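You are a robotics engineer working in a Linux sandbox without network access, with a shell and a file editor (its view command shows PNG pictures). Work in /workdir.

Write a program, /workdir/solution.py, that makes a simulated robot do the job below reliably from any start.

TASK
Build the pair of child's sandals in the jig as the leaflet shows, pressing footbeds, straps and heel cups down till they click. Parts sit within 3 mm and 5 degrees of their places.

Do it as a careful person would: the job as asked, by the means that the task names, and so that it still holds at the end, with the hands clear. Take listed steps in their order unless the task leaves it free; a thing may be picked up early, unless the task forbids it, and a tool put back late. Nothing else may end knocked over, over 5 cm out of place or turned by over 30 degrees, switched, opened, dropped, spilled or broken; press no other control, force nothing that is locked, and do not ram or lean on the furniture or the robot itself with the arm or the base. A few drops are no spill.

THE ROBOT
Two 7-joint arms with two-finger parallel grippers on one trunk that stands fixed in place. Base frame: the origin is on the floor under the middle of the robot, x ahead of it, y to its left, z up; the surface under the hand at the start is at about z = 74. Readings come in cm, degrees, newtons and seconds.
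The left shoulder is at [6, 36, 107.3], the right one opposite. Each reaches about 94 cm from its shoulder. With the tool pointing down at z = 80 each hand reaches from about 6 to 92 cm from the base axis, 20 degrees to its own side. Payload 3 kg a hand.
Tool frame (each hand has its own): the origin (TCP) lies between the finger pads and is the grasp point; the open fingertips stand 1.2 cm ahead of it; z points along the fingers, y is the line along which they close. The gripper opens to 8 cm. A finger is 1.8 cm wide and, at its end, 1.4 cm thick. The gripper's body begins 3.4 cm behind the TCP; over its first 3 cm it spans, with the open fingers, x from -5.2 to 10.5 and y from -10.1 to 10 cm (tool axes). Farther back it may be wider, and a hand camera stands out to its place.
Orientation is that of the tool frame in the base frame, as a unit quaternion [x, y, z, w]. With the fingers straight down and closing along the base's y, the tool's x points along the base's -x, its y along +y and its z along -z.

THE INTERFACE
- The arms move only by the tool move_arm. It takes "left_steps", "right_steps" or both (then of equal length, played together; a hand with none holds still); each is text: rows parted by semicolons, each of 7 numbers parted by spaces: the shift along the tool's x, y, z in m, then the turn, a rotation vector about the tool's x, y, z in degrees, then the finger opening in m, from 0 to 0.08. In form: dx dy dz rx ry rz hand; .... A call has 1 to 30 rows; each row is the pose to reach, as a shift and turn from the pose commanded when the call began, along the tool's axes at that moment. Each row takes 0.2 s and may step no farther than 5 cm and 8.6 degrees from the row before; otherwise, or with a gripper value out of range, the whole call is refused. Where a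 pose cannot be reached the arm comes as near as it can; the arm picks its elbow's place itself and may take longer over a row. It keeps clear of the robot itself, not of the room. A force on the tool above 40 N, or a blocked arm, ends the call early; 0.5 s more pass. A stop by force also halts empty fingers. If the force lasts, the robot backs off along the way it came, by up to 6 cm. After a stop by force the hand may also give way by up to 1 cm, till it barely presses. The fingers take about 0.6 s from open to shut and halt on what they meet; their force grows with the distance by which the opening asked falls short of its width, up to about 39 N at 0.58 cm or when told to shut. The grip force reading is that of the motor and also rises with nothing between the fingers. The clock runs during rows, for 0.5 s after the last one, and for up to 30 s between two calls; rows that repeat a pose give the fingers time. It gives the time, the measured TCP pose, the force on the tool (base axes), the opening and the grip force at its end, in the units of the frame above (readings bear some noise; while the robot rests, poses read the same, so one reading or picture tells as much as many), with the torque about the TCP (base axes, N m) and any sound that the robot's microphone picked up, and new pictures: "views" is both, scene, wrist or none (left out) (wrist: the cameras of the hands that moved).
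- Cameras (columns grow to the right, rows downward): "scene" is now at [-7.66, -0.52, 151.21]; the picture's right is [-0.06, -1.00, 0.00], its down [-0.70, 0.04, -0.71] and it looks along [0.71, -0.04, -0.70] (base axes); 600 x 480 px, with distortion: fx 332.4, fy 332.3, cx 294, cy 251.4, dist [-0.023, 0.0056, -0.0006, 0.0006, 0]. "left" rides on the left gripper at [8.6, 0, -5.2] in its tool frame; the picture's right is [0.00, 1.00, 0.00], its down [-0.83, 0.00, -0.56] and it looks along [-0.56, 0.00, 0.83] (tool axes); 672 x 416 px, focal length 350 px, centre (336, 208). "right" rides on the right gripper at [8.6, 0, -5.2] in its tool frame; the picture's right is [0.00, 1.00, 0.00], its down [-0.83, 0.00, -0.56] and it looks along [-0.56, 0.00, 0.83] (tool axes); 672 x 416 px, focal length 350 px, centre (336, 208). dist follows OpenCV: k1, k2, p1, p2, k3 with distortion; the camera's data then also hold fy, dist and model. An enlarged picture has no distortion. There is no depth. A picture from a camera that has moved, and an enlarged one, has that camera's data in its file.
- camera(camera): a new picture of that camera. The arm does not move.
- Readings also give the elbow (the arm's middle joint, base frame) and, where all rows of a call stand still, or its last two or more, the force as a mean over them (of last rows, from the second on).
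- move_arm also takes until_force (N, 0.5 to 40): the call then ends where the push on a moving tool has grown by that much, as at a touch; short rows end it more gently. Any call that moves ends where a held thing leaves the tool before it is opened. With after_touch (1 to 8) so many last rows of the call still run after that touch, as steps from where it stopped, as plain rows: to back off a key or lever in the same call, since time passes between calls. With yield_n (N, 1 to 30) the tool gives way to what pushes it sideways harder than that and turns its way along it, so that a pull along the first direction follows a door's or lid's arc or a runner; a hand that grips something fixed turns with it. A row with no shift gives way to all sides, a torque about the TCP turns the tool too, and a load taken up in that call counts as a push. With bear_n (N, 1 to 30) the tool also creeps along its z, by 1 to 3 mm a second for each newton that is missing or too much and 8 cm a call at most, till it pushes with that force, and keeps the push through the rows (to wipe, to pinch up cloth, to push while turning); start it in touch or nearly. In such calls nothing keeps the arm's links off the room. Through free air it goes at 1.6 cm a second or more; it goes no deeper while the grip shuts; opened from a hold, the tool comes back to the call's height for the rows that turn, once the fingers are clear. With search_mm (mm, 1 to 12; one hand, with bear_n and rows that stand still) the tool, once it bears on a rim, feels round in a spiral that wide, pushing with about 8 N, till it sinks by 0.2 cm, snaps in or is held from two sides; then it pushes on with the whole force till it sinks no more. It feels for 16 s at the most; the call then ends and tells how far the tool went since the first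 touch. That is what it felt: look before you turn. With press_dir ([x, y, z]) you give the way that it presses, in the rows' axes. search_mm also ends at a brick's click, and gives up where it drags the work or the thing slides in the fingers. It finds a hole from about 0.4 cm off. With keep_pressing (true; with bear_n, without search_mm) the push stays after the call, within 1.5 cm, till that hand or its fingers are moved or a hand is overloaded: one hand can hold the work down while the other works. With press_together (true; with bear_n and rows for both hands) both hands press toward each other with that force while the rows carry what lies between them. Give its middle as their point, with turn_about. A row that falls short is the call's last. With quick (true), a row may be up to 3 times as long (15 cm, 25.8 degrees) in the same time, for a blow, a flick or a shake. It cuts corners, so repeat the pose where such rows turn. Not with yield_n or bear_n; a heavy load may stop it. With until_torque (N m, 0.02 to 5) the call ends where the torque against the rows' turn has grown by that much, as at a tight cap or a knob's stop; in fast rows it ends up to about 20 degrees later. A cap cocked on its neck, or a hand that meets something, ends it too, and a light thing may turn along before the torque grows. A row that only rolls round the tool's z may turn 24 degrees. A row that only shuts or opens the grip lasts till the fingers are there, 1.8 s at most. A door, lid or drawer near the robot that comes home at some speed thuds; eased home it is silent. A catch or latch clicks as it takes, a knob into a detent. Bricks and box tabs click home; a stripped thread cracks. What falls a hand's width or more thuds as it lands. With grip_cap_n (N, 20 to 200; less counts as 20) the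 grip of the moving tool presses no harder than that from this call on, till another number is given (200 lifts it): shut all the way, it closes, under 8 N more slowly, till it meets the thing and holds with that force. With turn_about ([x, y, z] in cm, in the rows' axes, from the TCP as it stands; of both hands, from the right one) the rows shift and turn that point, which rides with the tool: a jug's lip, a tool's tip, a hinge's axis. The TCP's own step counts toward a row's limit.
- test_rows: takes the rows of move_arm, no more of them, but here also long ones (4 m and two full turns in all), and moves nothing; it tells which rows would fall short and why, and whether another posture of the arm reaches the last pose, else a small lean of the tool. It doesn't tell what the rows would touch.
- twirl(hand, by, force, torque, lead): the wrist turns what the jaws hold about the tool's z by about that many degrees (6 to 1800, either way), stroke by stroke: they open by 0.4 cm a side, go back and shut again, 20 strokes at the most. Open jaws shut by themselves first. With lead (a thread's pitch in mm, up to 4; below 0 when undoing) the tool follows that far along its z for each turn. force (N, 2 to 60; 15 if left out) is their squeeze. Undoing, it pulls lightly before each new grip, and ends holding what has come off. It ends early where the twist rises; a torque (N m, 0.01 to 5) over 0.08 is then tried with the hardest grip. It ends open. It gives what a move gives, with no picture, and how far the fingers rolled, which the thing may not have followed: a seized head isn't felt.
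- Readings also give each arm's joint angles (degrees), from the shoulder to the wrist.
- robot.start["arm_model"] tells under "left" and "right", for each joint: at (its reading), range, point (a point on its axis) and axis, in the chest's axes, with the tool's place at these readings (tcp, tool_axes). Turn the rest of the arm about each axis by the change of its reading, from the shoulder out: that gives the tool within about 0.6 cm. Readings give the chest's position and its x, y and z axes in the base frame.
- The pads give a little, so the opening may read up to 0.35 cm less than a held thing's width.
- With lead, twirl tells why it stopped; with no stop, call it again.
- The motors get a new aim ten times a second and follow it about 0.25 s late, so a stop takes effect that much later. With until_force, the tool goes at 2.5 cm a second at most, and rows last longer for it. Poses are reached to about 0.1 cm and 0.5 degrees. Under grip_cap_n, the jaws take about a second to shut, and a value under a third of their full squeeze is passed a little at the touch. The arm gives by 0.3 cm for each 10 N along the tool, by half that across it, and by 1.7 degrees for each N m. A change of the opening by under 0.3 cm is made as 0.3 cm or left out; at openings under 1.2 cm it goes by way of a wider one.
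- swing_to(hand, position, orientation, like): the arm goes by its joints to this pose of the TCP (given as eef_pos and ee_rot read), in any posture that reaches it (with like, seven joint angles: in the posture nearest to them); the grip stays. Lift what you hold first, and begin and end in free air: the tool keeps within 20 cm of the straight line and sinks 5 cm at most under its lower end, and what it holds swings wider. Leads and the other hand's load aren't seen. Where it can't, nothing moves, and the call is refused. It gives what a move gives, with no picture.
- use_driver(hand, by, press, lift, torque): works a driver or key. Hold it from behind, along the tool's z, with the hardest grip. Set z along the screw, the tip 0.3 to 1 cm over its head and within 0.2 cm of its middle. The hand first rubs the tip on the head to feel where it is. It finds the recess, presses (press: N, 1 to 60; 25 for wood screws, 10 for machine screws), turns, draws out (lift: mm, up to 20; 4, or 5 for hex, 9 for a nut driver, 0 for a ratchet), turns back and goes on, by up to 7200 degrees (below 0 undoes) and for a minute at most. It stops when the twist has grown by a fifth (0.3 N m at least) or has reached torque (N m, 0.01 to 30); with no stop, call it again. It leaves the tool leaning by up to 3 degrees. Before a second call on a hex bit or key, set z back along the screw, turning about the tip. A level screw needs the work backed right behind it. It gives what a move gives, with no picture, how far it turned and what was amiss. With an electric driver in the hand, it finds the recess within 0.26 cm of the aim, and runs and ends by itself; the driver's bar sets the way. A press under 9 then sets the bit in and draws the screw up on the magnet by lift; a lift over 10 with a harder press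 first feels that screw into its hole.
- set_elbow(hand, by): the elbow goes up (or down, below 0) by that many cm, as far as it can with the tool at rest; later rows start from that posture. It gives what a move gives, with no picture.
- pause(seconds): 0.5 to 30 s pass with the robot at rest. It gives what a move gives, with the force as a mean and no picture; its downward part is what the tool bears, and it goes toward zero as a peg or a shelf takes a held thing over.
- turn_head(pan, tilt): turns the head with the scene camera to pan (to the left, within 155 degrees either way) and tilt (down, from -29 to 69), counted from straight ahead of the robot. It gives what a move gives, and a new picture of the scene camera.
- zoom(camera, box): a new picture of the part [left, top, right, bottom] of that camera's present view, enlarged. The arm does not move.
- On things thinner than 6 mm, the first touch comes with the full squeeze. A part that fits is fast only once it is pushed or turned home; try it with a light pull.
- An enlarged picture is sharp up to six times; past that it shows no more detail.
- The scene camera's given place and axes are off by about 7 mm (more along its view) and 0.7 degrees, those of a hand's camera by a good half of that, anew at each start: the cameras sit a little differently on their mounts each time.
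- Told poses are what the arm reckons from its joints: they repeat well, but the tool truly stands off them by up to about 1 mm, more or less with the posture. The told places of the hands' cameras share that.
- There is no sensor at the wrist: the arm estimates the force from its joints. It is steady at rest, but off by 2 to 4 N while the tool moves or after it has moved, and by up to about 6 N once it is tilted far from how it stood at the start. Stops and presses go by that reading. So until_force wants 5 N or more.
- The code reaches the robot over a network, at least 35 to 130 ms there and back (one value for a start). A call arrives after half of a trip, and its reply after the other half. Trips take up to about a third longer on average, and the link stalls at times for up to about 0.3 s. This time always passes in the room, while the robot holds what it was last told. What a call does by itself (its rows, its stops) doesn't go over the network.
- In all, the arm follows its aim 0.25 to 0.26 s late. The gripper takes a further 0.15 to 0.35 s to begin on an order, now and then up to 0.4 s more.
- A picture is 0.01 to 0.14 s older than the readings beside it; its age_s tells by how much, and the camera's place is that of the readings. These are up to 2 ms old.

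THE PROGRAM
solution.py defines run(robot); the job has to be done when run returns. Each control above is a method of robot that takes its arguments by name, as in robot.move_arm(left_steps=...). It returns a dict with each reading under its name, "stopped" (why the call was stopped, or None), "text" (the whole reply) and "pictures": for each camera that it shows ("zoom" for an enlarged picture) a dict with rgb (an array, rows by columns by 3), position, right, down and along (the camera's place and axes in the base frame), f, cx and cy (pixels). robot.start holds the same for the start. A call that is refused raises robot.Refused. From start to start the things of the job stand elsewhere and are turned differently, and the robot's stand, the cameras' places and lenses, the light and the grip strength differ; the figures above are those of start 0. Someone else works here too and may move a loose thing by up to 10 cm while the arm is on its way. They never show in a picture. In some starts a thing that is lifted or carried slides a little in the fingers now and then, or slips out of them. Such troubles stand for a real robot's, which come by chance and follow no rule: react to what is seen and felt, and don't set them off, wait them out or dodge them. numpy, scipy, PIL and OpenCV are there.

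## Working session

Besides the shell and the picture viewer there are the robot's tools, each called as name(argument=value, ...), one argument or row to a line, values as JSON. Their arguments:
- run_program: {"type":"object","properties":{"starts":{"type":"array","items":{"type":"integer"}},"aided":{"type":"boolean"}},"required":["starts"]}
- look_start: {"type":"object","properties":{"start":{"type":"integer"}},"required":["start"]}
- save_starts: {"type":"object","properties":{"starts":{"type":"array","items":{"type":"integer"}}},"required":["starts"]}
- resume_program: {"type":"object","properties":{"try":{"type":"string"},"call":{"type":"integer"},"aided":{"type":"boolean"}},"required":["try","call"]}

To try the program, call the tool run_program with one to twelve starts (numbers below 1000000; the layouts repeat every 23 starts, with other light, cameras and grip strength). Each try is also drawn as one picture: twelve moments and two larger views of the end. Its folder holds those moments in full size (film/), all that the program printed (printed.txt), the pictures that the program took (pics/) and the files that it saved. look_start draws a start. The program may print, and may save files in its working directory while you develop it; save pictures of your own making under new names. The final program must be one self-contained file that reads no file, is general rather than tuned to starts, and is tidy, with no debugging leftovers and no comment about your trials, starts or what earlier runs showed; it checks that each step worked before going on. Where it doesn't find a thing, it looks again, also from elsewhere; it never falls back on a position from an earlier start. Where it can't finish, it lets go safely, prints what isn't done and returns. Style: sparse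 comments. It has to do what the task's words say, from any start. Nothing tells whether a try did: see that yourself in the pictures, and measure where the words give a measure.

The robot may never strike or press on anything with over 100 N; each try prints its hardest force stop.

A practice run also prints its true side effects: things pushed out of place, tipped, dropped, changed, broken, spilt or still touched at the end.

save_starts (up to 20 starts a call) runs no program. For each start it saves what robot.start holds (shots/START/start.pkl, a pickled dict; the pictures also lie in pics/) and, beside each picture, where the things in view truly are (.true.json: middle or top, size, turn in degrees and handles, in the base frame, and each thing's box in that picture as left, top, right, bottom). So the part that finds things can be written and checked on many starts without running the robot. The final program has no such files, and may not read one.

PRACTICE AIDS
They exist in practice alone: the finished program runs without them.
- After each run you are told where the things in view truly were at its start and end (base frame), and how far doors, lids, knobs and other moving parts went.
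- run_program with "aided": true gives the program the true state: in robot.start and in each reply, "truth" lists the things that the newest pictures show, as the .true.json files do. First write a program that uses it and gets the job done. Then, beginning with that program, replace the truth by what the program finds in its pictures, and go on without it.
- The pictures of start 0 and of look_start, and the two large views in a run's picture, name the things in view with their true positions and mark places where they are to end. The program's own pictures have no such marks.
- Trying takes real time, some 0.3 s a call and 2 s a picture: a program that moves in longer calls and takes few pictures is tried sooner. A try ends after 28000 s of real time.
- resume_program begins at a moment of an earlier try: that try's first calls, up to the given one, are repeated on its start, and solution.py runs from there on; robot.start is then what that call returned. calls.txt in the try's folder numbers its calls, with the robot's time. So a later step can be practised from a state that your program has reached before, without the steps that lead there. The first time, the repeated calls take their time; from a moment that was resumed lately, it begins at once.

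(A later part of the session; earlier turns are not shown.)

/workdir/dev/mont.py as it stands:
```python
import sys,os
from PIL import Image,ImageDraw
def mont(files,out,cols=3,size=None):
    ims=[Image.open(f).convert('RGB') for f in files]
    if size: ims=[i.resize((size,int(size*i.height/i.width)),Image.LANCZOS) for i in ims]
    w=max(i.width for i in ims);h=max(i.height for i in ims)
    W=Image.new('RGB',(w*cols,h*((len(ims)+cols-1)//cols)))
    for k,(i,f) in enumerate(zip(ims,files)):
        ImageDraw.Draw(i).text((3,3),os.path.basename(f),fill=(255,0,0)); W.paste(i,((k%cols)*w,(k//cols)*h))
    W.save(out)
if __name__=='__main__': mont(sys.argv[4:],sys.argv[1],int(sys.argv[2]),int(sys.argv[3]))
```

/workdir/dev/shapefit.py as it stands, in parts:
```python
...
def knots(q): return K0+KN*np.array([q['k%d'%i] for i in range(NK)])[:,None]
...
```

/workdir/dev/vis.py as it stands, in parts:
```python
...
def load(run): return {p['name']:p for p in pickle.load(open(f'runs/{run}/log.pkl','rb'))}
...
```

run_program(
  starts=[12],
)

```text
start 12: the program ran to its end; ended at 72 s after 64 calls; force stops 0; side effects: none; picture: runs/005_start12/film.png
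truly, at the start (base frame, cm): white left-foot outsole middle [68.7, 27.0, 74.8], turned -77.0 degrees; blue heel pad middle [78.0, 41.8, 74.8], turned -98.0 degrees; white right-foot outsole middle [66.1, 17.3, 74.8], turned -84.0 degrees; blue heel pad middle [83.7, 38.7, 74.8], turned -111.0 degrees; yellow left-foot footbed middle [67.4, -17.1, 74.6], turned -86.0 degrees; pink toe strap middle [80.7, 27.9, 75.9], turned -90.0 degrees; teal instep strap middle [83.2, -18.3, 76.4], turned -66.0 degrees; purple heel cup middle [74.0, -38.6, 75.7], turned -84.0 degrees; yellow right-foot footbed middle [66.8, -26.5, 74.6], turned -81.0 degrees; pink toe strap middle [78.3, 16.4, 75.9], turned -83.0 degrees; teal instep strap middle [89.8, -29.3, 76.4], turned -50.0 degrees; purple heel cup middle [82.1, -36.6, 75.7], turned -55.0 degrees; door lever middle [33.5, 65.7, 102.1], turned to -0.0 degrees (shut 0.0, open 40.0)
truly, at the end (base frame, cm): white left-foot outsole middle [68.7, 27.0, 74.8], turned -77.0 degrees; blue heel pad middle [78.0, 41.8, 74.8], turned -98.0 degrees; white right-foot outsole middle [66.1, 17.3, 74.8], turned -84.0 degrees; blue heel pad middle [83.7, 38.7, 74.8], turned -111.0 degrees; yellow left-foot footbed middle [67.4, -17.1, 74.6], turned -86.0 degrees; pink toe strap middle [80.7, 27.9, 75.9], turned -90.0 degrees; teal instep strap middle [83.2, -18.3, 76.4], turned -66.0 degrees; purple heel cup middle [74.0, -38.6, 75.7], turned -84.0 degrees; yellow right-foot footbed middle [66.8, -26.5, 74.6], turned -81.0 degrees; pink toe strap middle [78.3, 16.4, 75.9], turned -83.0 degrees; teal instep strap middle [89.8, -29.3, 76.4], turned -50.0 degrees; purple heel cup middle [82.1, -36.6, 75.7], turned -55.0 degrees; door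 lever middle [33.5, 65.7, 102.1], turned to -0.0 degrees (shut 0.0, open 40.0); sandal leaflet middle [98.8, 11.4, 87.3], turned -94.0 degrees
truly, parts that move: door lever turns from 0 (shut) to 40 (open) degrees: -0 at the start, -0 to -0 on the way, -0 at the end
5, 0.0] 0.0 62.4
clock: 62.4
left_eef_pos: [51.93, 36.02, 100.05]
left_ee_rot: [0.0, 1.0, -0.001, 0.001]
left_force: [-1.2, -0.1, 0.1]
left_moment: [0.17, -0.26, -0.1]
left_width: 7.99
left_finger_force: 0.1
left_joint angles: [-1.1, -9.8, 1.1, 141.0, 0.3, 48.7, -0.3]
left_elbow: [8.8, 35.92, 139.79]
right_eef_pos: [58.01, -4.05, 75.22]
right_ee_rot: [0.999, 0.037, -0.001, 0.003]
right_force: [1.9, 0.5, 0.0]
right_moment: [0.01, 0.23, 0.34]
right_width: 0.0
right_finger_force: 18.2
right_joint angles: [4.9, 45.3, 26.2, 109.2, -34.8, 33.8, -130.2]
right_elbow: [33.3, -29.99, 124.18]
right joints allow a turn about the tool's z of: [300.0, -90.0]
chest position: [-0.01, -0.0, 107.32]
chest axes: [[1.0, 0.0, 0.0], [0.0, 1.0, 0.0], [0.0, 0.0, 1.0]]
head pan, tilt: [-0.5, 43.6]
stopped in row 2 (right hand): the force on the tool changed by as much as was asked; the commanded pose now lies on the row's line, as far along as the tool got
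[58.01, -4.05, 75.22] [0.2, -0.6, 4.4] None
[58.01, -4.05, 75.21] [-1.4, -1.9, 9.0] None
[58.01, -4.05, 75.21] [-2.4, -2.2, 13.1] None
[58.01, -4.05, 75.21] [-4.4, -3.8, 17.8] None
[58.01, -4.05, 75.21] [-6.1, -5.1, 22.5] None
[58.01, -4.05, 75.21] [-7.7, -6.3, 27.0] None
go right [58 -4 77] err [ 0.06  0.02 -1.21] [ 0.   0.  -0.1] None [4.5, 44.7, 26.7, 109.5, -34.5, 34.0, -130.0] [1.9, 0.0, -1.9] 0.0 67.8
go right [58.  -4.  75.8] err [-0.03 -0.06  0.04] [ 0.   -0.11 -0.22] None [4.4, 44.5, 26.6, 109.8, -34.6, 33.8, -129.9] [2.3, 0.2, -1.4] 0.0 68.6
clock: 71.1
left_eef_pos: [51.87, 36.03, 100.09]
left_ee_rot: [0.0, 1.0, 0.0, 0.001]
left_force: [-1.2, -0.7, -0.6]
left_mean force: [-1.13, -0.57, -0.62]
left_moment: [0.19, -0.25, -0.03]
left_width: 7.99
left_finger_force: 0.0
left_joint angles: [-1.1, -9.8, 1.1, 141.0, 0.3, 48.7, -0.3]
left_elbow: [8.8, 35.92, 139.79]
right_eef_pos: [57.96, -4.06, 75.24]
right_ee_rot: [0.999, 0.033, 0.0, 0.0]
right_force: [-5.8, -5.7, 20.4]
right_mean force: [-4.66, -4.8, 16.87]
right_moment: [-0.08, 0.22, 0.18]
right_width: 0.0
right_finger_force: 18.6
right_joint angles: [4.7, 45.4, 26.3, 109.3, -34.9, 33.5, -129.8]
right_elbow: [33.3, -30.1, 124.18]
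right joints allow a turn about the tool's z of: [300.0, -90.0]
chest position: [-0.04, -0.02, 107.31]
chest axes: [[1.0, 0.0, 0.0006], [0.0, 1.0, 0.0001], [-0.0006, -0.0001, 1.0]]
head pan, tilt: [-0.5, 43.6]
go right [58 -4 85] err [-0.02 -0.06 -0.92] [0.   0.   0.36] None [-0.5, 35.0, 33.2, 112.8, -28.9, 40.6, -133.9] [1.8, 0.4, -2.5] 0.0 72.3
```

```bash
cd /workdir; cd $(ls -d runs/* | tail -1); grep -v '^left_\|^chest\|^head' printed.txt | cut -c1-700 | head -70; python3 ../../dev/mont.py ../../pics/m1.png 3 0 f8.png f5.png f2.png f0.png fz.png side.png front.png fl1.png fl2.png
```

```text
go left [ 52  36 100] err [-0.02  0.03 -0.03] [-0.11 -0.11  0.11] None [-0.8, -9.6, 0.7, 140.9, 0.2, 48.6, -0.1] [-1.1, -0.9, -1.3] 7.99 1.0
go right [ 58 -30 100] err [-0.04  0.01 -0.01] [ 0.11 -0.11  0.  ] None [6.7, 0.7, -0.2, 128.9, 0.2, 50.3, 6.4] [1.4, 0.8, -0.6] 7.99 2.3
go right [ 58 -30 100] err [-0.01  0.04  0.  ] [ 0.    0.   -0.11] None [6.8, 0.8, -0.2, 128.8, 0.0, 50.4, 6.7] [1.4, 0.2, -0.3] 7.99 3.7
go right [ 58 -30 100] err [ 0.08 -0.05 -0.03] [ 0.    0.   -0.11] None [6.7, 0.9, -0.2, 128.6, 0.0, 50.5, 6.6] [0.7, 0.4, -0.8] 6.4 5.4
go right [ 58 -30 100] err [0.02 0.05 0.  ] [0.   0.   0.34] None [6.8, 0.8, -0.2, 128.8, 0.0, 50.5, 6.2] [1.4, 0.6, -0.3] 5.21 7.1
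go right [ 58 -30 100] err [-0.02 -0.07  0.03] [ 0.    0.   -0.11] None [6.7, 0.7, -0.2, 128.8, 0.0, 50.5, 6.6] [1.3, -0.3, -0.4] 2.01 8.7
go right [ 58 -30 100] err [0.   0.03 0.01] [ 0.    0.   -0.11] None [6.8, 0.8, -0.2, 128.8, 0.0, 50.5, 6.7] [1.0, -0.1, -0.7] 0.0 10.5
go right [ 58 -30 100] err [0.   0.04 0.01] [ 0.    0.   -0.11] None [6.8, 0.8, -0.2, 128.8, 0.0, 50.5, 6.7] [0.9, -0.1, -0.7] 6.04 12.2
0 0 0 0 0 -170 0.06 {'stopped': None, 'text': 'every row is in reach', 'every row is in reach': '', 'pictures': {}}
0 0 0 0 0 170 0.06 {'stopped': None, 'text': 'right hand would fall short: row 1 (row 1: joint 2, 7 at its end (1 is at the shoulder); short by 0.1 cm and 9.0 degrees; another posture of the arm reaches the last pose)', 'right hand would fall short': 'row 1 (row 1: joint 2, 7 at its end (1 is at the shoulder); short by 0.1 cm and 9.0 degrees; another posture of the arm reaches the last pose)', 'pictures': {}}
-0.1 0 0.1 0 0 0 0.06; -0.4 0 0.1 0 0 0 0.06; -0.2 0 0.2 0 0 0 0.06 {'stopped': None, 'text': 'right hand would fall short: row 2, 3 (row 2: the arm is stretched; short by 11.6 cm and 0.0 degrees; another posture of the arm reaches the last pose)', 'right hand would fall short': 'row 2, 3 (row 2: the arm is stretched; short by 11.6 cm and 0.0 degrees; another posture of the arm reaches the last pose)', 'pictures': {}}
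-0.235 0 0.22 0 0 0 0.06 {'stopped': None, 'text': 'every row is in reach', 'every row is in reach': '', 'pictures': {}}
-0.27 0 0.22 0 0 0 0.06 {'stopped': None, 'text': 'every row is in reach', 'every row is in reach': '', 'pictures': {}}
-0.29 0 0.22 0 0 0 0.06 {'stopped': None, 'text': 'right hand would fall short: row 1 (row 1: the arm is stretched; short by 1.1 cm and 0.0 degrees; no clear posture reaches the last pose from here; it does with the tool turned by [0.0, -30.0, 0.0] degrees about the base axes)', 'right hand would fall short': 'row 1 (row 1: the arm is stretched; short by 1.1 cm and 0.0 degrees; no clear posture reaches the last pose from here; it does with the tool turned by [0.0, -30.0, 0.0] degrees about the base axes)', 'pictures': {}}
go right [ 58 -14  90] err [-0.13 -0.17 -0.06] [-0.11  0.23  0.46] None [16.4, 16.6, 6.4, 124.3, -2.9, 39.4, 24.5] [1.1, -0.2, -0.5] 6.04 15.2
go left [58 14 95] err [-0.11  0.01  0.  ] [ 0.03  0.   -0.26] None [12.8, 10.4, 3.7, 127.6, 51.3, 43.9, -112.5] [-0.4, -1.1, -1.0] 7.99 18.1
go left [ 58  30 100] err [0.02 0.06 0.02] [ 0.   -0.23  0.  ] None [11.7, 0.7, -5.2, 128.9, 0.1, 50.2, 6.5] [-0.2, -1.1, -1.0] 7.99 21.4
go right [ 58 -14  90] err [ 0.02  0.1  -0.02] [ 0.    0.   -0.32] None [4.1, 17.7, 19.0, 123.8, -8.9, 39.7, -60.5] [0.4, -0.1, -1.0] 6.04 25.2
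go left [58 14 95] err [ 0.05 -0.07 -0.04] [-0.13  0.26  0.  ] None [11.7, 10.7, 4.8, 127.3, 51.2, 43.8, -112.1] [1.3, -0.3, -1.8] 7.99 28.1
go left [ 52  36 100] err [-0.06  0.01  0.02] [-0.11 -0.11  0.23] None [-1.1, -9.7, 1.1, 141.0, 0.3, 48.6, -0.1] [-0.1, -1.8, -2.2] 7.99 31.3
go right [ 62 -14  92] err [-0.07 -0.01  0.07] [-0.02  0.02  0.23] None [-7.7, 19.6, 29.8, 122.2, -23.9, 33.4, -141.1] [-0.8, -0.5, -1.7] 6.04 34.3
go right [72 -5 92] err [0.02 0.04 0.  ] [ 0.08 -0.07 -0.11] None [7.4, 35.1, 19.8, 100.3, -42.8, 27.9, -127.2] [-0.8, -1.2, -1.2] 6.04 35.7
clock: 35.7
right_eef_pos: [72.02, -4.96, 92.0]
right_ee_rot: [0.976, 0.033, 0.217, -0.008]
right_force: [-0.8, -1.2, -1.2]
right_moment: [0.28, -0.33, -0.1]
right_width: 6.04
right_finger_force: 0.1
right_joint angles: [7.4, 35.1, 19.8, 100.3, -42.8, 27.9, -127.2]
right_elbow: [30.01, -30.09, 128.7]
right joints allow a turn about the tool's z of: [310.0, -90.0]
go right [78.6 -4.6 82. ] err [ 0.02 -0.02 -0.01] [-0.11  0.04  0.2 ] None [10.4, 55.5, 16.4, 79.9, -44.6, 27.4, -130.4] [0.3, 0.4, -1.0] 6.04 37.2
go right [72.01 -4.61 82.06] err [ 0.07 -0.04 -0.01] [ 0.22 -0.06 -0.2 ] None [12.8, 45.7, 12.6, 96.5, -49.8, 20.6, -119.5] [1.7, -0.9, -0.6] 6.04 38.5
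go right [72.01 -4.65 82.04] err [-0.07  0.03  0.04] [ 0.1   0.05 -0.22] None [12.8, 45.6, 12.7, 96.7, -49.9, 20.6, -119.4] [0.5, -0.1, -0.9] 6.04 40.0
go right [72.13 -4.51 81.93] err [0.05 0.01 0.05] [-0.36  0.03  0.26] None [12.9, 46.1, 12.8, 95.9, -49.9, 21.1, -120.1] [-0.8, -0.2, 0.0] 6.04 40.7
go right [71.87 -4.66 82.  ] err [-0.   -0.05 -0.06] [0.22 0.05 0.28] None [12.6, 45.6, 12.7, 97.0, -50.1, 20.2, -119.7] [0.2, -0.5, 0.2] 6.04 42.1
go right [71.77 -4.62 81.88] err [0.   0.02 0.06] [ 0.1  -0.07 -0.22] None [13.0, 45.5, 12.4, 97.0, -50.1, 20.3, -119.0] [0.4, -1.0, -0.8] 6.04 42.9
go right [71.93 -4.65 81.97] err [ 0.01  0.02 -0.05] [-0.35  0.03 -0.32] None [13.1, 45.7, 12.4, 96.6, -50.1, 21.0, -119.2] [-0.4, -1.8, -0.7] 6.04 44.2
go right [72.21 -4.08 81.94] err [-0.02 -0.07  0.02] [ 0.23 -0.09  0.28] None [12.9, 46.4, 13.0, 95.7, -49.7, 20.9, -120.0] [0.1, -1.2, -0.6] 6.04 45.0
go right [72.68 -4.93 82.18] err [-0.02  0.03 -0.03] [ 0.12 -0.09  0.25] None [11.9, 46.3, 13.3, 95.6, -49.4, 20.9, -121.2] [-0.5, 1.0, -0.9] 6.04 46.4
go right [72.45 -4.55 81.63] err [-0.01  0.07 -0.01] [-0.37  0.03 -0.21] None [13.1, 46.9, 12.5, 95.1, -49.9, 21.3, -119.7] [-0.4, -1.8, 0.3] 6.04 47.1
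go right [71.54 -4.83 82.11] err [ 0.01 -0.07 -0.09] [ 0.1   0.05 -0.22] None [12.7, 45.0, 12.4, 97.9, -50.4, 20.0, -118.8] [2.0, -0.5, -0.9] 6.04 48.5
[71.55, -4.9, 82.02] [0.976, 0.032, 0.216, -0.008]
[71.55, -4.89, 82.02] [0.976, 0.032, 0.217, -0.008]
[71.57, -4.98, 82.04] [0.976, 0.032, 0.217, -0.008]
[71.58, -4.97, 82.05] [0.976, 0.032, 0.217, -0.008]
[71.57, -4.97, 82.05] [0.976, 0.032, 0.216, -0.008]
[71.55, -5.08, 82.05] [0.976, 0.032, 0.217, -0.008]
[71.55, -5.07, 82.06] [0.976, 0.032, 0.216, -0.008] [0.2, -0.1, -1.2]
[71.55, -5.07, 82.06] [0.976, 0.032, 0.217, -0.008] [0.1, -0.1, -1.2]
[71.55, -5.07, 82.06] [0.976, 0.032, 0.217, -0.008] [0.2, -0.1, -1.2]
go right [58 -4 80] err [-0.03  0.01  0.05] [0.23 0.12 0.24] None [2.0, 39.6, 29.9, 111.6, -31.3, 37.0, -132.4] [1.8, -0.7, -0.2] 0.0 59.6
go right [58.  -4.  74.5] err [ 0.01 -0.05  0.72] [-0.35  0.1   0.24] stopped in row 2 (right hand): the force on the tool changed by as much as was asked; the commanded pose now lies on the row's line, as far along as the tool got [4.9, 45.3, 26.2, 109.2, -34.8, 33.8, -130.2] [1.9, 0.5, 0.0] 0.0 62.4
clock: 62.4
right_eef_pos: [58.01, -4.05, 75.22]
right_ee_rot: [0.999, 0.037, -0.001, 0.003]
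right_force: [1.9, 0.5, 0.0]
right_moment: [0.01, 0.23, 0.34]
right_width: 0.0
right_finger_force: 18.2
right_joint angles: [4.9, 45.3, 26.2, 109.2, -34.8, 33.8, -130.2]
right_elbow: [33.3, -29.99, 124.18]
right joints allow a turn about the tool's z of: [300.0, -90.0]
stopped in row 2 (right hand): the force on the tool changed by as much as was asked; the commanded pose now lies on the row's line, as far along as the tool got
[58.01, -4.05, 75.22] [0.2, -0.6, 4.4] None
[58.01, -4.05, 75.21] [-1.4, -1.9, 9.0] None
[58.01, -4.05, 75.21] [-2.4, -2.2, 13.1] None
[58.01, -4.05, 75.21] [-4.4, -3.8, 17.8] None
[58.01, -4.05, 75.21] [-6.1, -5.1, 22.5] None
```

View /workdir/pics/m1.png

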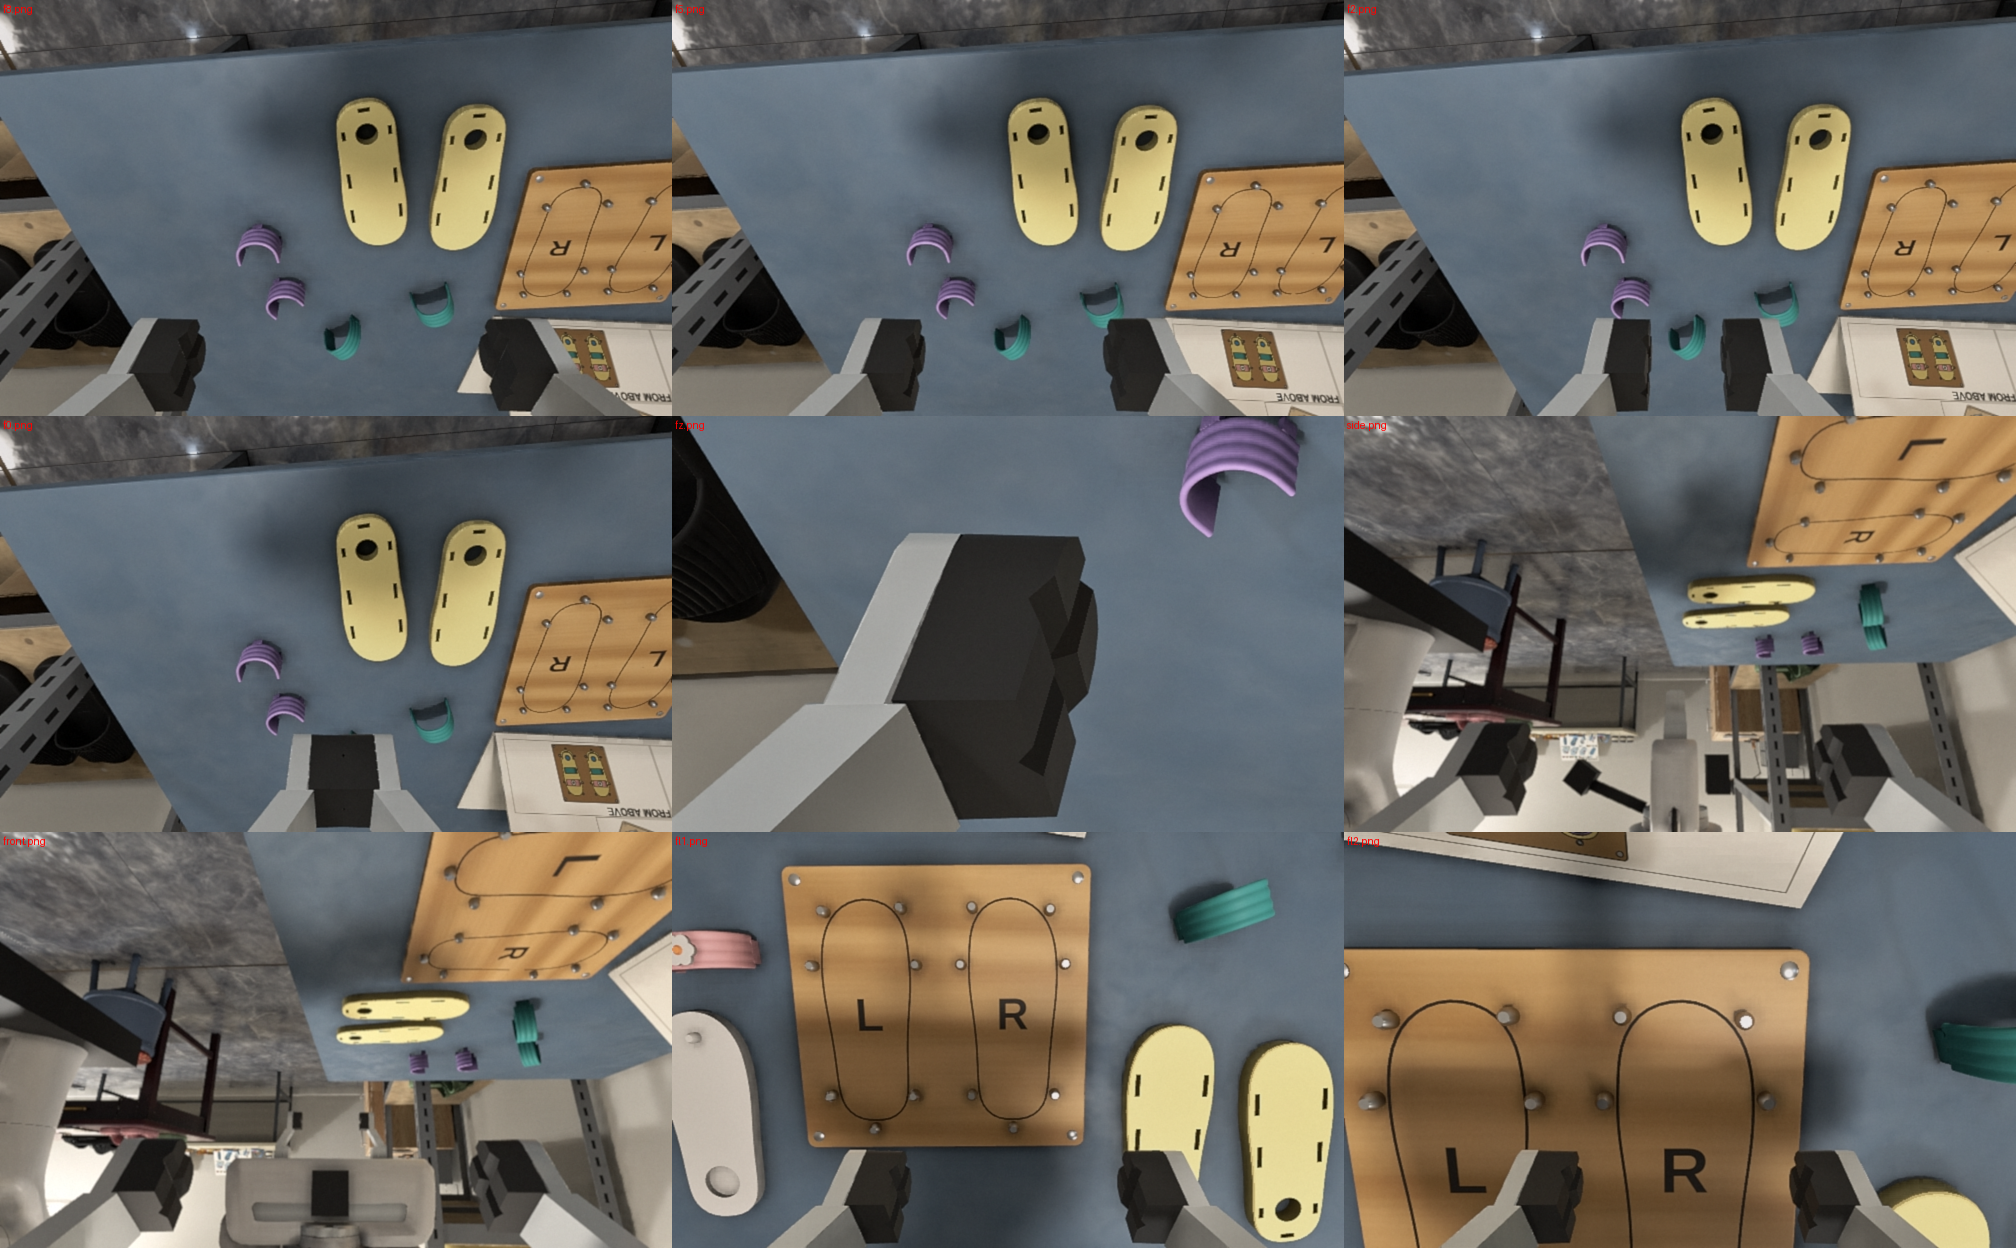

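```bash
cd /workdir
cat > dev/colors.py <<'E'
import pickle,json,numpy as np,cv2
np.set_printoptions(precision=2,suppress=True,linewidth=200)
from collections import defaultdict
S=defaultdict(list);W=[]
for s in range(23):
    st=pickle.load(open(f'shots/{s}/start.pkl','rb'))
    for h in('left','right'):
        p=st['pictures'][h];im=cv2.GaussianBlur(p['rgb'].astype('f4'),(0,0),1);lg=np.log(im+6)
        ch=np.stack([lg[...,0]-lg[...,1],lg[...,2]-lg[...,1]],-1)
        fing=np.median(np.vstack([ch[385:410,100:125].reshape(-1,2),ch[385:410,550:575].reshape(-1,2)]),0)
        m=(ch[...,0]<-.05)&(ch[...,1]>.05)&(lg[...,1]>3.5);tab=np.median(ch[m],0)
        W.append([*fing,*tab,*(tab-fing),m.mean(),np.median(im[m][:,1]),np.std((p['rgb']-im)[m][:,1])])
        def px(P): 
            d=np.array(P)-p['position'];return int(p['cx']+p['f']*(d@p['right'])/(d@p['along'])),int(p['cy']+p['f']*(d@p['down'])/(d@p['along']))
        for o in json.load(open(f'shots/{s}/pics/000_{h}.true.json'))['things']:
            k=o['name'].split()[0]
            if k in('door','sandal'):continue
            l,t,r,b=o['box']
            if b>315 or t<3 or l<3 or r>668: continue
            c=(ch[t:b,l:r]-tab).reshape(-1,2);d=np.linalg.norm(c,axis=1);sel=d>np.percentile(d,65)
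            if k in('white','yellow'): u,v=px(o['centre']);S[k].append([*(ch[v,u]-tab),lg[v,u,1]-np.median(lg[m][:,1])])
            else: S[k].append([*np.median(c[sel],0),np.median(lg[t:b,l:r,1].ravel()[sel])-np.median(lg[m][:,1])])
        m2=(ch[...,0]-tab[0]>.45)&(ch[...,1]-tab[1]<-.55)&(lg[...,1]>4)
        if h=='right':S['wood'].append([*np.median(ch[m2]-tab,0),np.median(lg[m2][:,1])-np.median(lg[m][:,1])])
        S['table5'].append([*np.percentile(ch[m]-tab,3,axis=0),0]);S['table95'].append([*np.percentile(ch[m]-tab,97,axis=0),0])
W=np.array(W);print(W.min(0),W.mean(0),W.max(0),W.std(0),sep='\n')
for k,v in S.items(): v=np.array(v);print(k,len(v),v.min(0),np.median(v,0),v.max(0))
E
python3 dev/colors.py; python3 dev/mont.py pics/m1.png 4 480 shots/{1,3,4,6,13,16,18,19,22,9,14,20}/pics/000_left.png
```

```text
Traceback (most recent call last):
  File "/workdir/dev/colors.py", line 18, in <module>
    l,t,r,b=o['box']
            ~^^^^^^^
KeyError: 'box'
```

View /workdir/pics/m1.png

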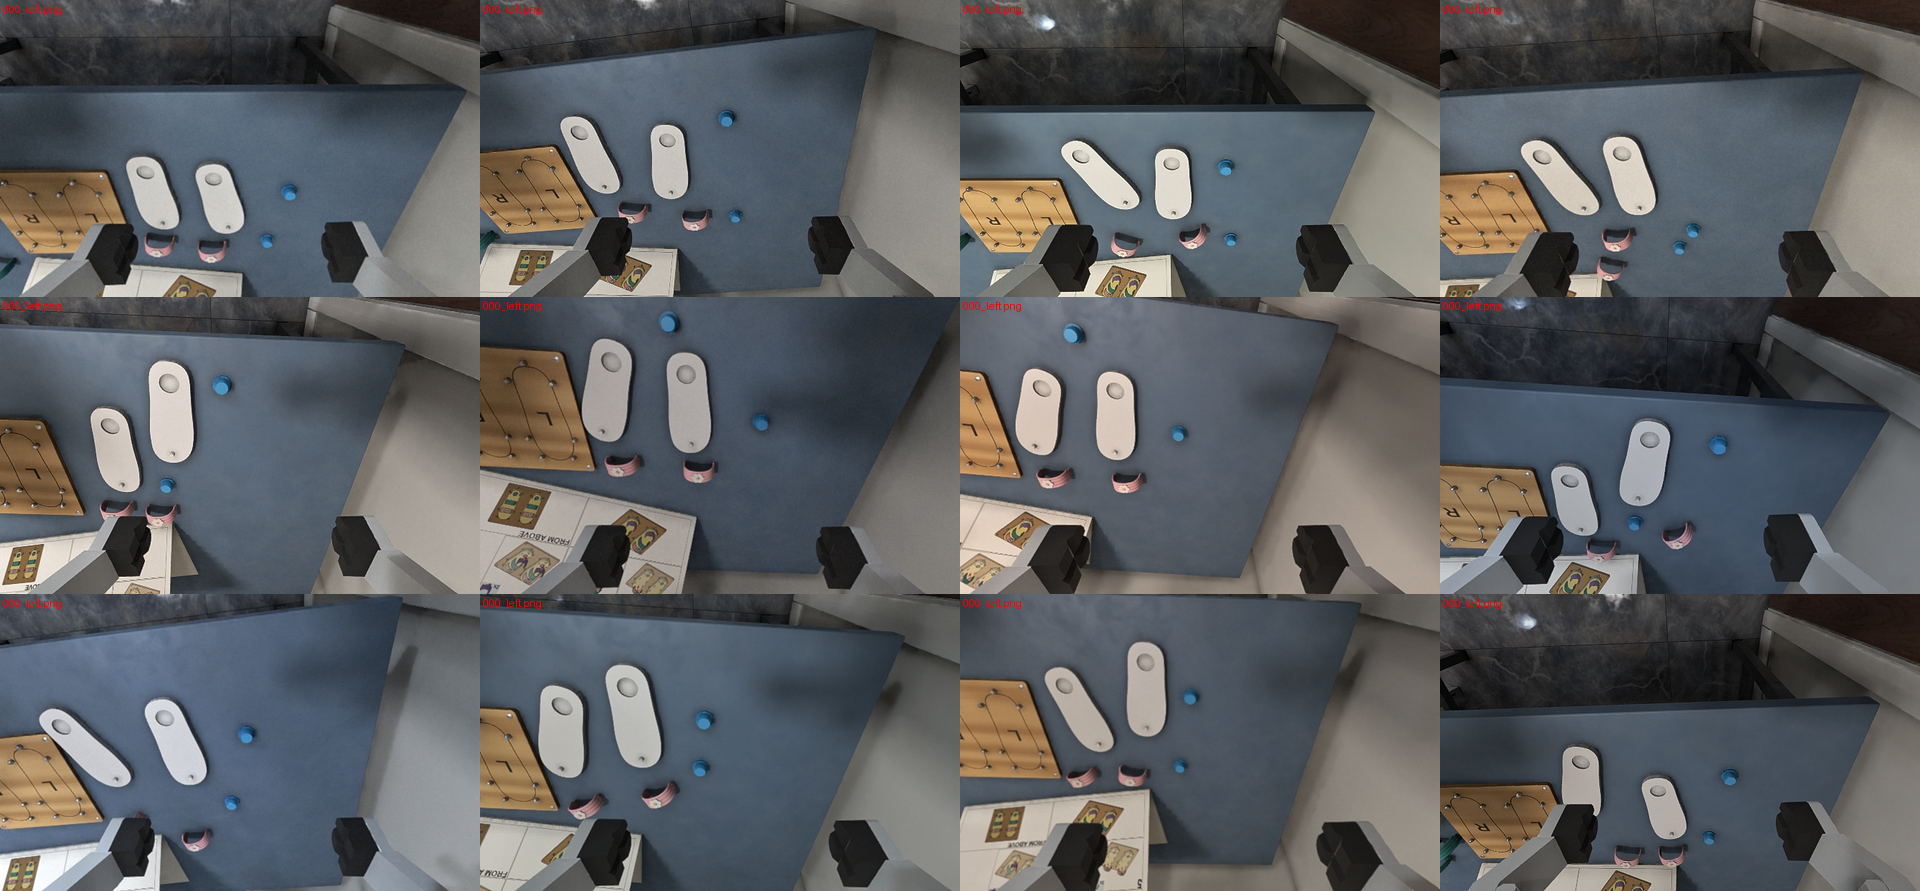

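```bash
cd /workdir; sed -i "s/if k in('door','sandal'):continue/if k in('door','sandal') or 'box' not in o:continue/" dev/colors.py; python3 dev/colors.py
cat > /tmp/b.py <<'E'
import sys; sys.path.insert(0,'dev')
from vis import *
L=load('005_start12')
ims=[cv2.resize(L[n]['rgb'][b[1]:b[3],b[0]:b[2]],None,fx=f,fy=f,interpolation=cv2.INTER_CUBIC) for n,b,f in(('side',(200,256,440,416),4),('front',(220,256,460,416),4))]
a=np.hstack(ims)
p=L['f8'];b=cv2.resize(p['rgb'][296:416,40:280],None,fx=4,fy=4,interpolation=cv2.INTER_CUBIC);c=cv2.resize(p['rgb'][296:416,400:640],None,fx=4,fy=4,interpolation=cv2.INTER_CUBIC)
cv2.imwrite('pics/r.png',np.vstack([a,np.hstack([b,c])])[...,::-1])
E
python3 /tmp/b.py
```

```text
[-0.09 -0.07 -0.21  0.07 -0.15  0.12  0.34 72.46  0.7 ]
[ 0.   -0.02 -0.13  0.12 -0.13  0.14  0.49 93.73  1.84]
[  0.07   0.09  -0.07   0.22  -0.1    0.16   0.63 131.66   3.51]
[ 0.03  0.04  0.03  0.03  0.01  0.01  0.06 11.69  0.63]
white 55 [ 0.12 -0.18  0.32] [ 0.16 -0.15  0.71] [ 0.18 -0.14  0.82]
blue 41 [-0.65  0.15 -0.23] [-0.61  0.19 -0.03] [-0.43  0.2   0.19]
pink 37 [ 0.34 -0.12 -0.52] [ 0.41 -0.11  0.21] [ 0.44 -0.07  0.42]
table5 46 [-0.04 -0.15  0.  ] [-0.02 -0.03  0.  ] [-0.02 -0.02  0.  ]
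table95 46 [0.02 0.02 0.  ] [0.03 0.02 0.  ] [0.13 0.03 0.  ]
yellow 39 [ 0.11 -0.54  0.43] [ 0.19 -0.48  0.79] [ 0.24 -0.29  0.85]
teal 25 [-0.6  -0.15 -0.02] [-0.53 -0.14  0.25] [-0.42 -0.11  0.34]
purple 33 [ 0.28  0.19 -0.72] [ 0.3   0.23 -0.43] [ 0.31  0.27 -0.09]
wood 23 [nan nan nan] [nan nan nan] [nan nan nan]
numpy/_core/fromnumeric.py:3860: RuntimeWarning: Mean of empty slice.
  return _methods._mean(a, axis=axis, dtype=dtype,
numpy/_core/_methods.py:136: RuntimeWarning: invalid value encountered in divide
  ret = um.true_divide(
numpy/_core/_methods.py:144: RuntimeWarning: invalid value encountered in divide
  ret = ret.dtype.type(ret / rcount)
```

View /workdir/pics/r.png

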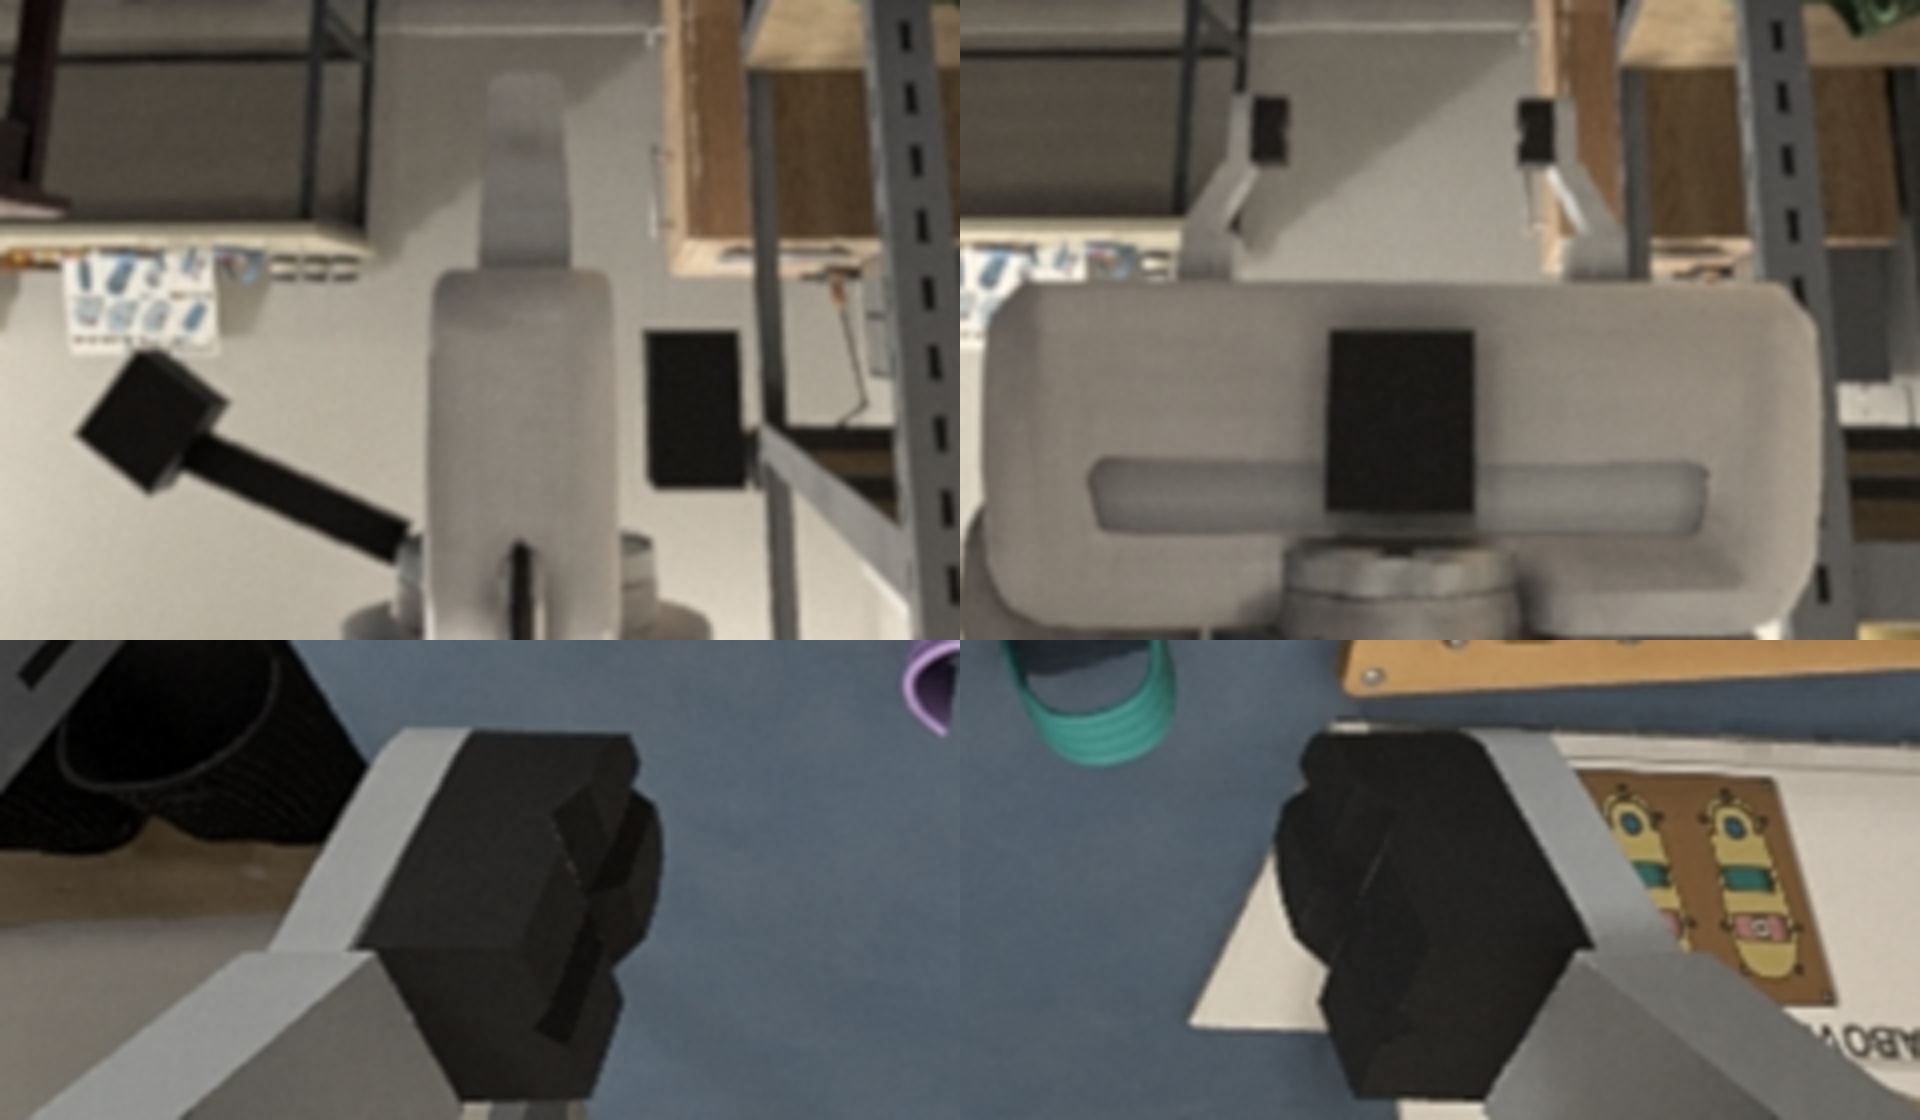

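```bash
cd /workdir
python3 - <<'E'
import sys,pickle; sys.path.insert(0,'dev')
import numpy as np
import shapefit as S
q=pickle.load(open('dev/q.pkl','rb'))
K=S.knots(q)*1.005+[-.014,.038]
print(np.round(K,2).tolist())
E
cat > dev/build.py <<'E'
import sys,re
src=open('/workdir/dev/core.py').read()
if 'final' in sys.argv:
    src=''.join(l for l in src.splitlines(True) if not l.rstrip().endswith('#DBG'))
else:
    src+='\n'+open('/workdir/dev/debug.py').read()
    for a in sys.argv[1:]: src+='\n'+open(a).read()
compile(src,'solution.py','exec')
open('/workdir/solution.py','w').write(src)
E
cat > dev/debug.py <<'E'
import os,pickle,time,traceback
_n=[0]
OVER=os.environ.get('OVER','1')=='1'
def dbg(*a):
    print(*[np.round(x,2).tolist() if isinstance(x,np.ndarray) else round(float(x),2) if isinstance(x,(float,np.floating)) else x for x in a],flush=True)
def pp(T): return np.r_[T[:3,3],Rotation.from_matrix(T[:3,:3]).as_euler('xyz',degrees=True)]
def overlay(shot,shape,uv,good,quality):
    if not OVER: return
    if not hasattr(shot,'_im'): shot._im=shot.rgb.astype('u1').copy(); shot._k=0
    for p,g in zip(uv,good): cv2.circle(shot._im,tuple(int(v) for v in np.round(p*8)),6,(0,255,0) if g else (255,0,0),-1,cv2.LINE_AA,3)
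    shot._k+=1
    cv2.putText(shot._im,'%s %.2f'%(shape.name,quality),(4,14+14*shot._k),0,.45,(255,255,0),1,cv2.LINE_AA)
    os.makedirs('dbg',exist_ok=True); cv2.imwrite('dbg/%03d.jpg'%shot._id,shot._im[...,::-1],[1,88])
_init=Shot.__init__
def _i(s,*a,**k): _init(s,*a,**k); s._id=_n[0]
Shot.__init__=_i
class Rec:
    def __init__(s,r): s._r=r; s.start=r.start; s.Refused=r.Refused; s.log=[('start',{},s._slim(r.start))]
    def _slim(s,r):
        r=dict(r); r['pictures']={k:{**p,'rgb':cv2.imencode('.png',p['rgb'])[1]} for k,p in r.get('pictures',{}).items()}; return r
    def __getattr__(s,name):
        def call(**k):
            r=getattr(s._r,name)(**k); _n[0]+=1; s.log.append((name,k,s._slim(r)))
            extra=[l for l in r['text'].split('\n') if name=='move_arm' and not l.startswith(('left','right','chest','head','clock'))]
            if extra: print('     [%d]'%_n[0],' | '.join(extra)[:200])
            return r
        return call
_run=run
def run(robot):
    rec=Rec(robot); t=time.process_time()
    try: _run(rec)
    finally:
        if OVER and not os.environ.get('REPLAY'): pickle.dump(rec.log,open('rec.pkl','wb'))
        print('cpu %.0f calls %d'%(time.process_time()-t,_n[0]))
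E
cat > dev/replay.py <<'E'
"""replay.py RUN : runs the current core.py against a recorded run (as long as the calls match)"""
import sys,os,pickle,cv2
os.environ['REPLAY']='1'
def module():
    g={'__name__':'sol'}; exec(compile(open('/workdir/dev/core.py').read()+'\n'+open('/workdir/dev/debug.py').read(),'/workdir/dev/core.py','exec'),g); return g
def record(run):
    log=pickle.load(open(f'/workdir/runs/{run}/rec.pkl','rb'))
    for _,_,r in log:
        for p in r['pictures'].values(): p['rgb']=cv2.imdecode(p['rgb'],1)
    return log
class End(BaseException): pass
class Fake:
    class Refused(Exception): pass
    def __init__(s,log,stop=10**9): s.log=log; s.i=0; s.start=log[0][2]; s.stop=stop
    def __getattr__(s,name):
        def call(**k):
            s.i+=1
            if s.i>=min(len(s.log),s.stop) or s.log[s.i][0]!=name: raise End('diverged/ended at %d: %s'%(s.i,name))
            return s.log[s.i][2]
        return call
if __name__=='__main__':
    g=module(); f=Fake(record(sys.argv[1]),int(sys.argv[2]) if len(sys.argv)>2 else 10**9)
    os.system('rm -rf /tmp/rp; mkdir -p /tmp/rp'); os.chdir('/tmp/rp')
    try: g['run'](f)
    except End as e: print(e)
E
```

```text
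[[8.03, -0.07], [7.79, 0.99], [7.18, 1.9], [6.22, 2.6], [4.88, 3.05], [3.19, 3.23], [1.47, 3.2], [-0.36, 3.05], [-2.29, 2.86], [-4.13, 2.77], [-5.91, 2.62], [-6.86, 2.33], [-7.61, 1.7], [-7.98, 0.95], [-8.08, -0.27], [-7.9, -1.19], [-7.29, -2.02], [-6.4, -2.48], [-4.97, -2.66], [-3.26, -2.69], [-1.41, -2.79], [0.37, -2.98], [2.15, -3.15], [3.85, -3.14], [5.56, -2.99], [6.67, -2.6], [7.44, -1.98], [7.92, -1.04]]
```

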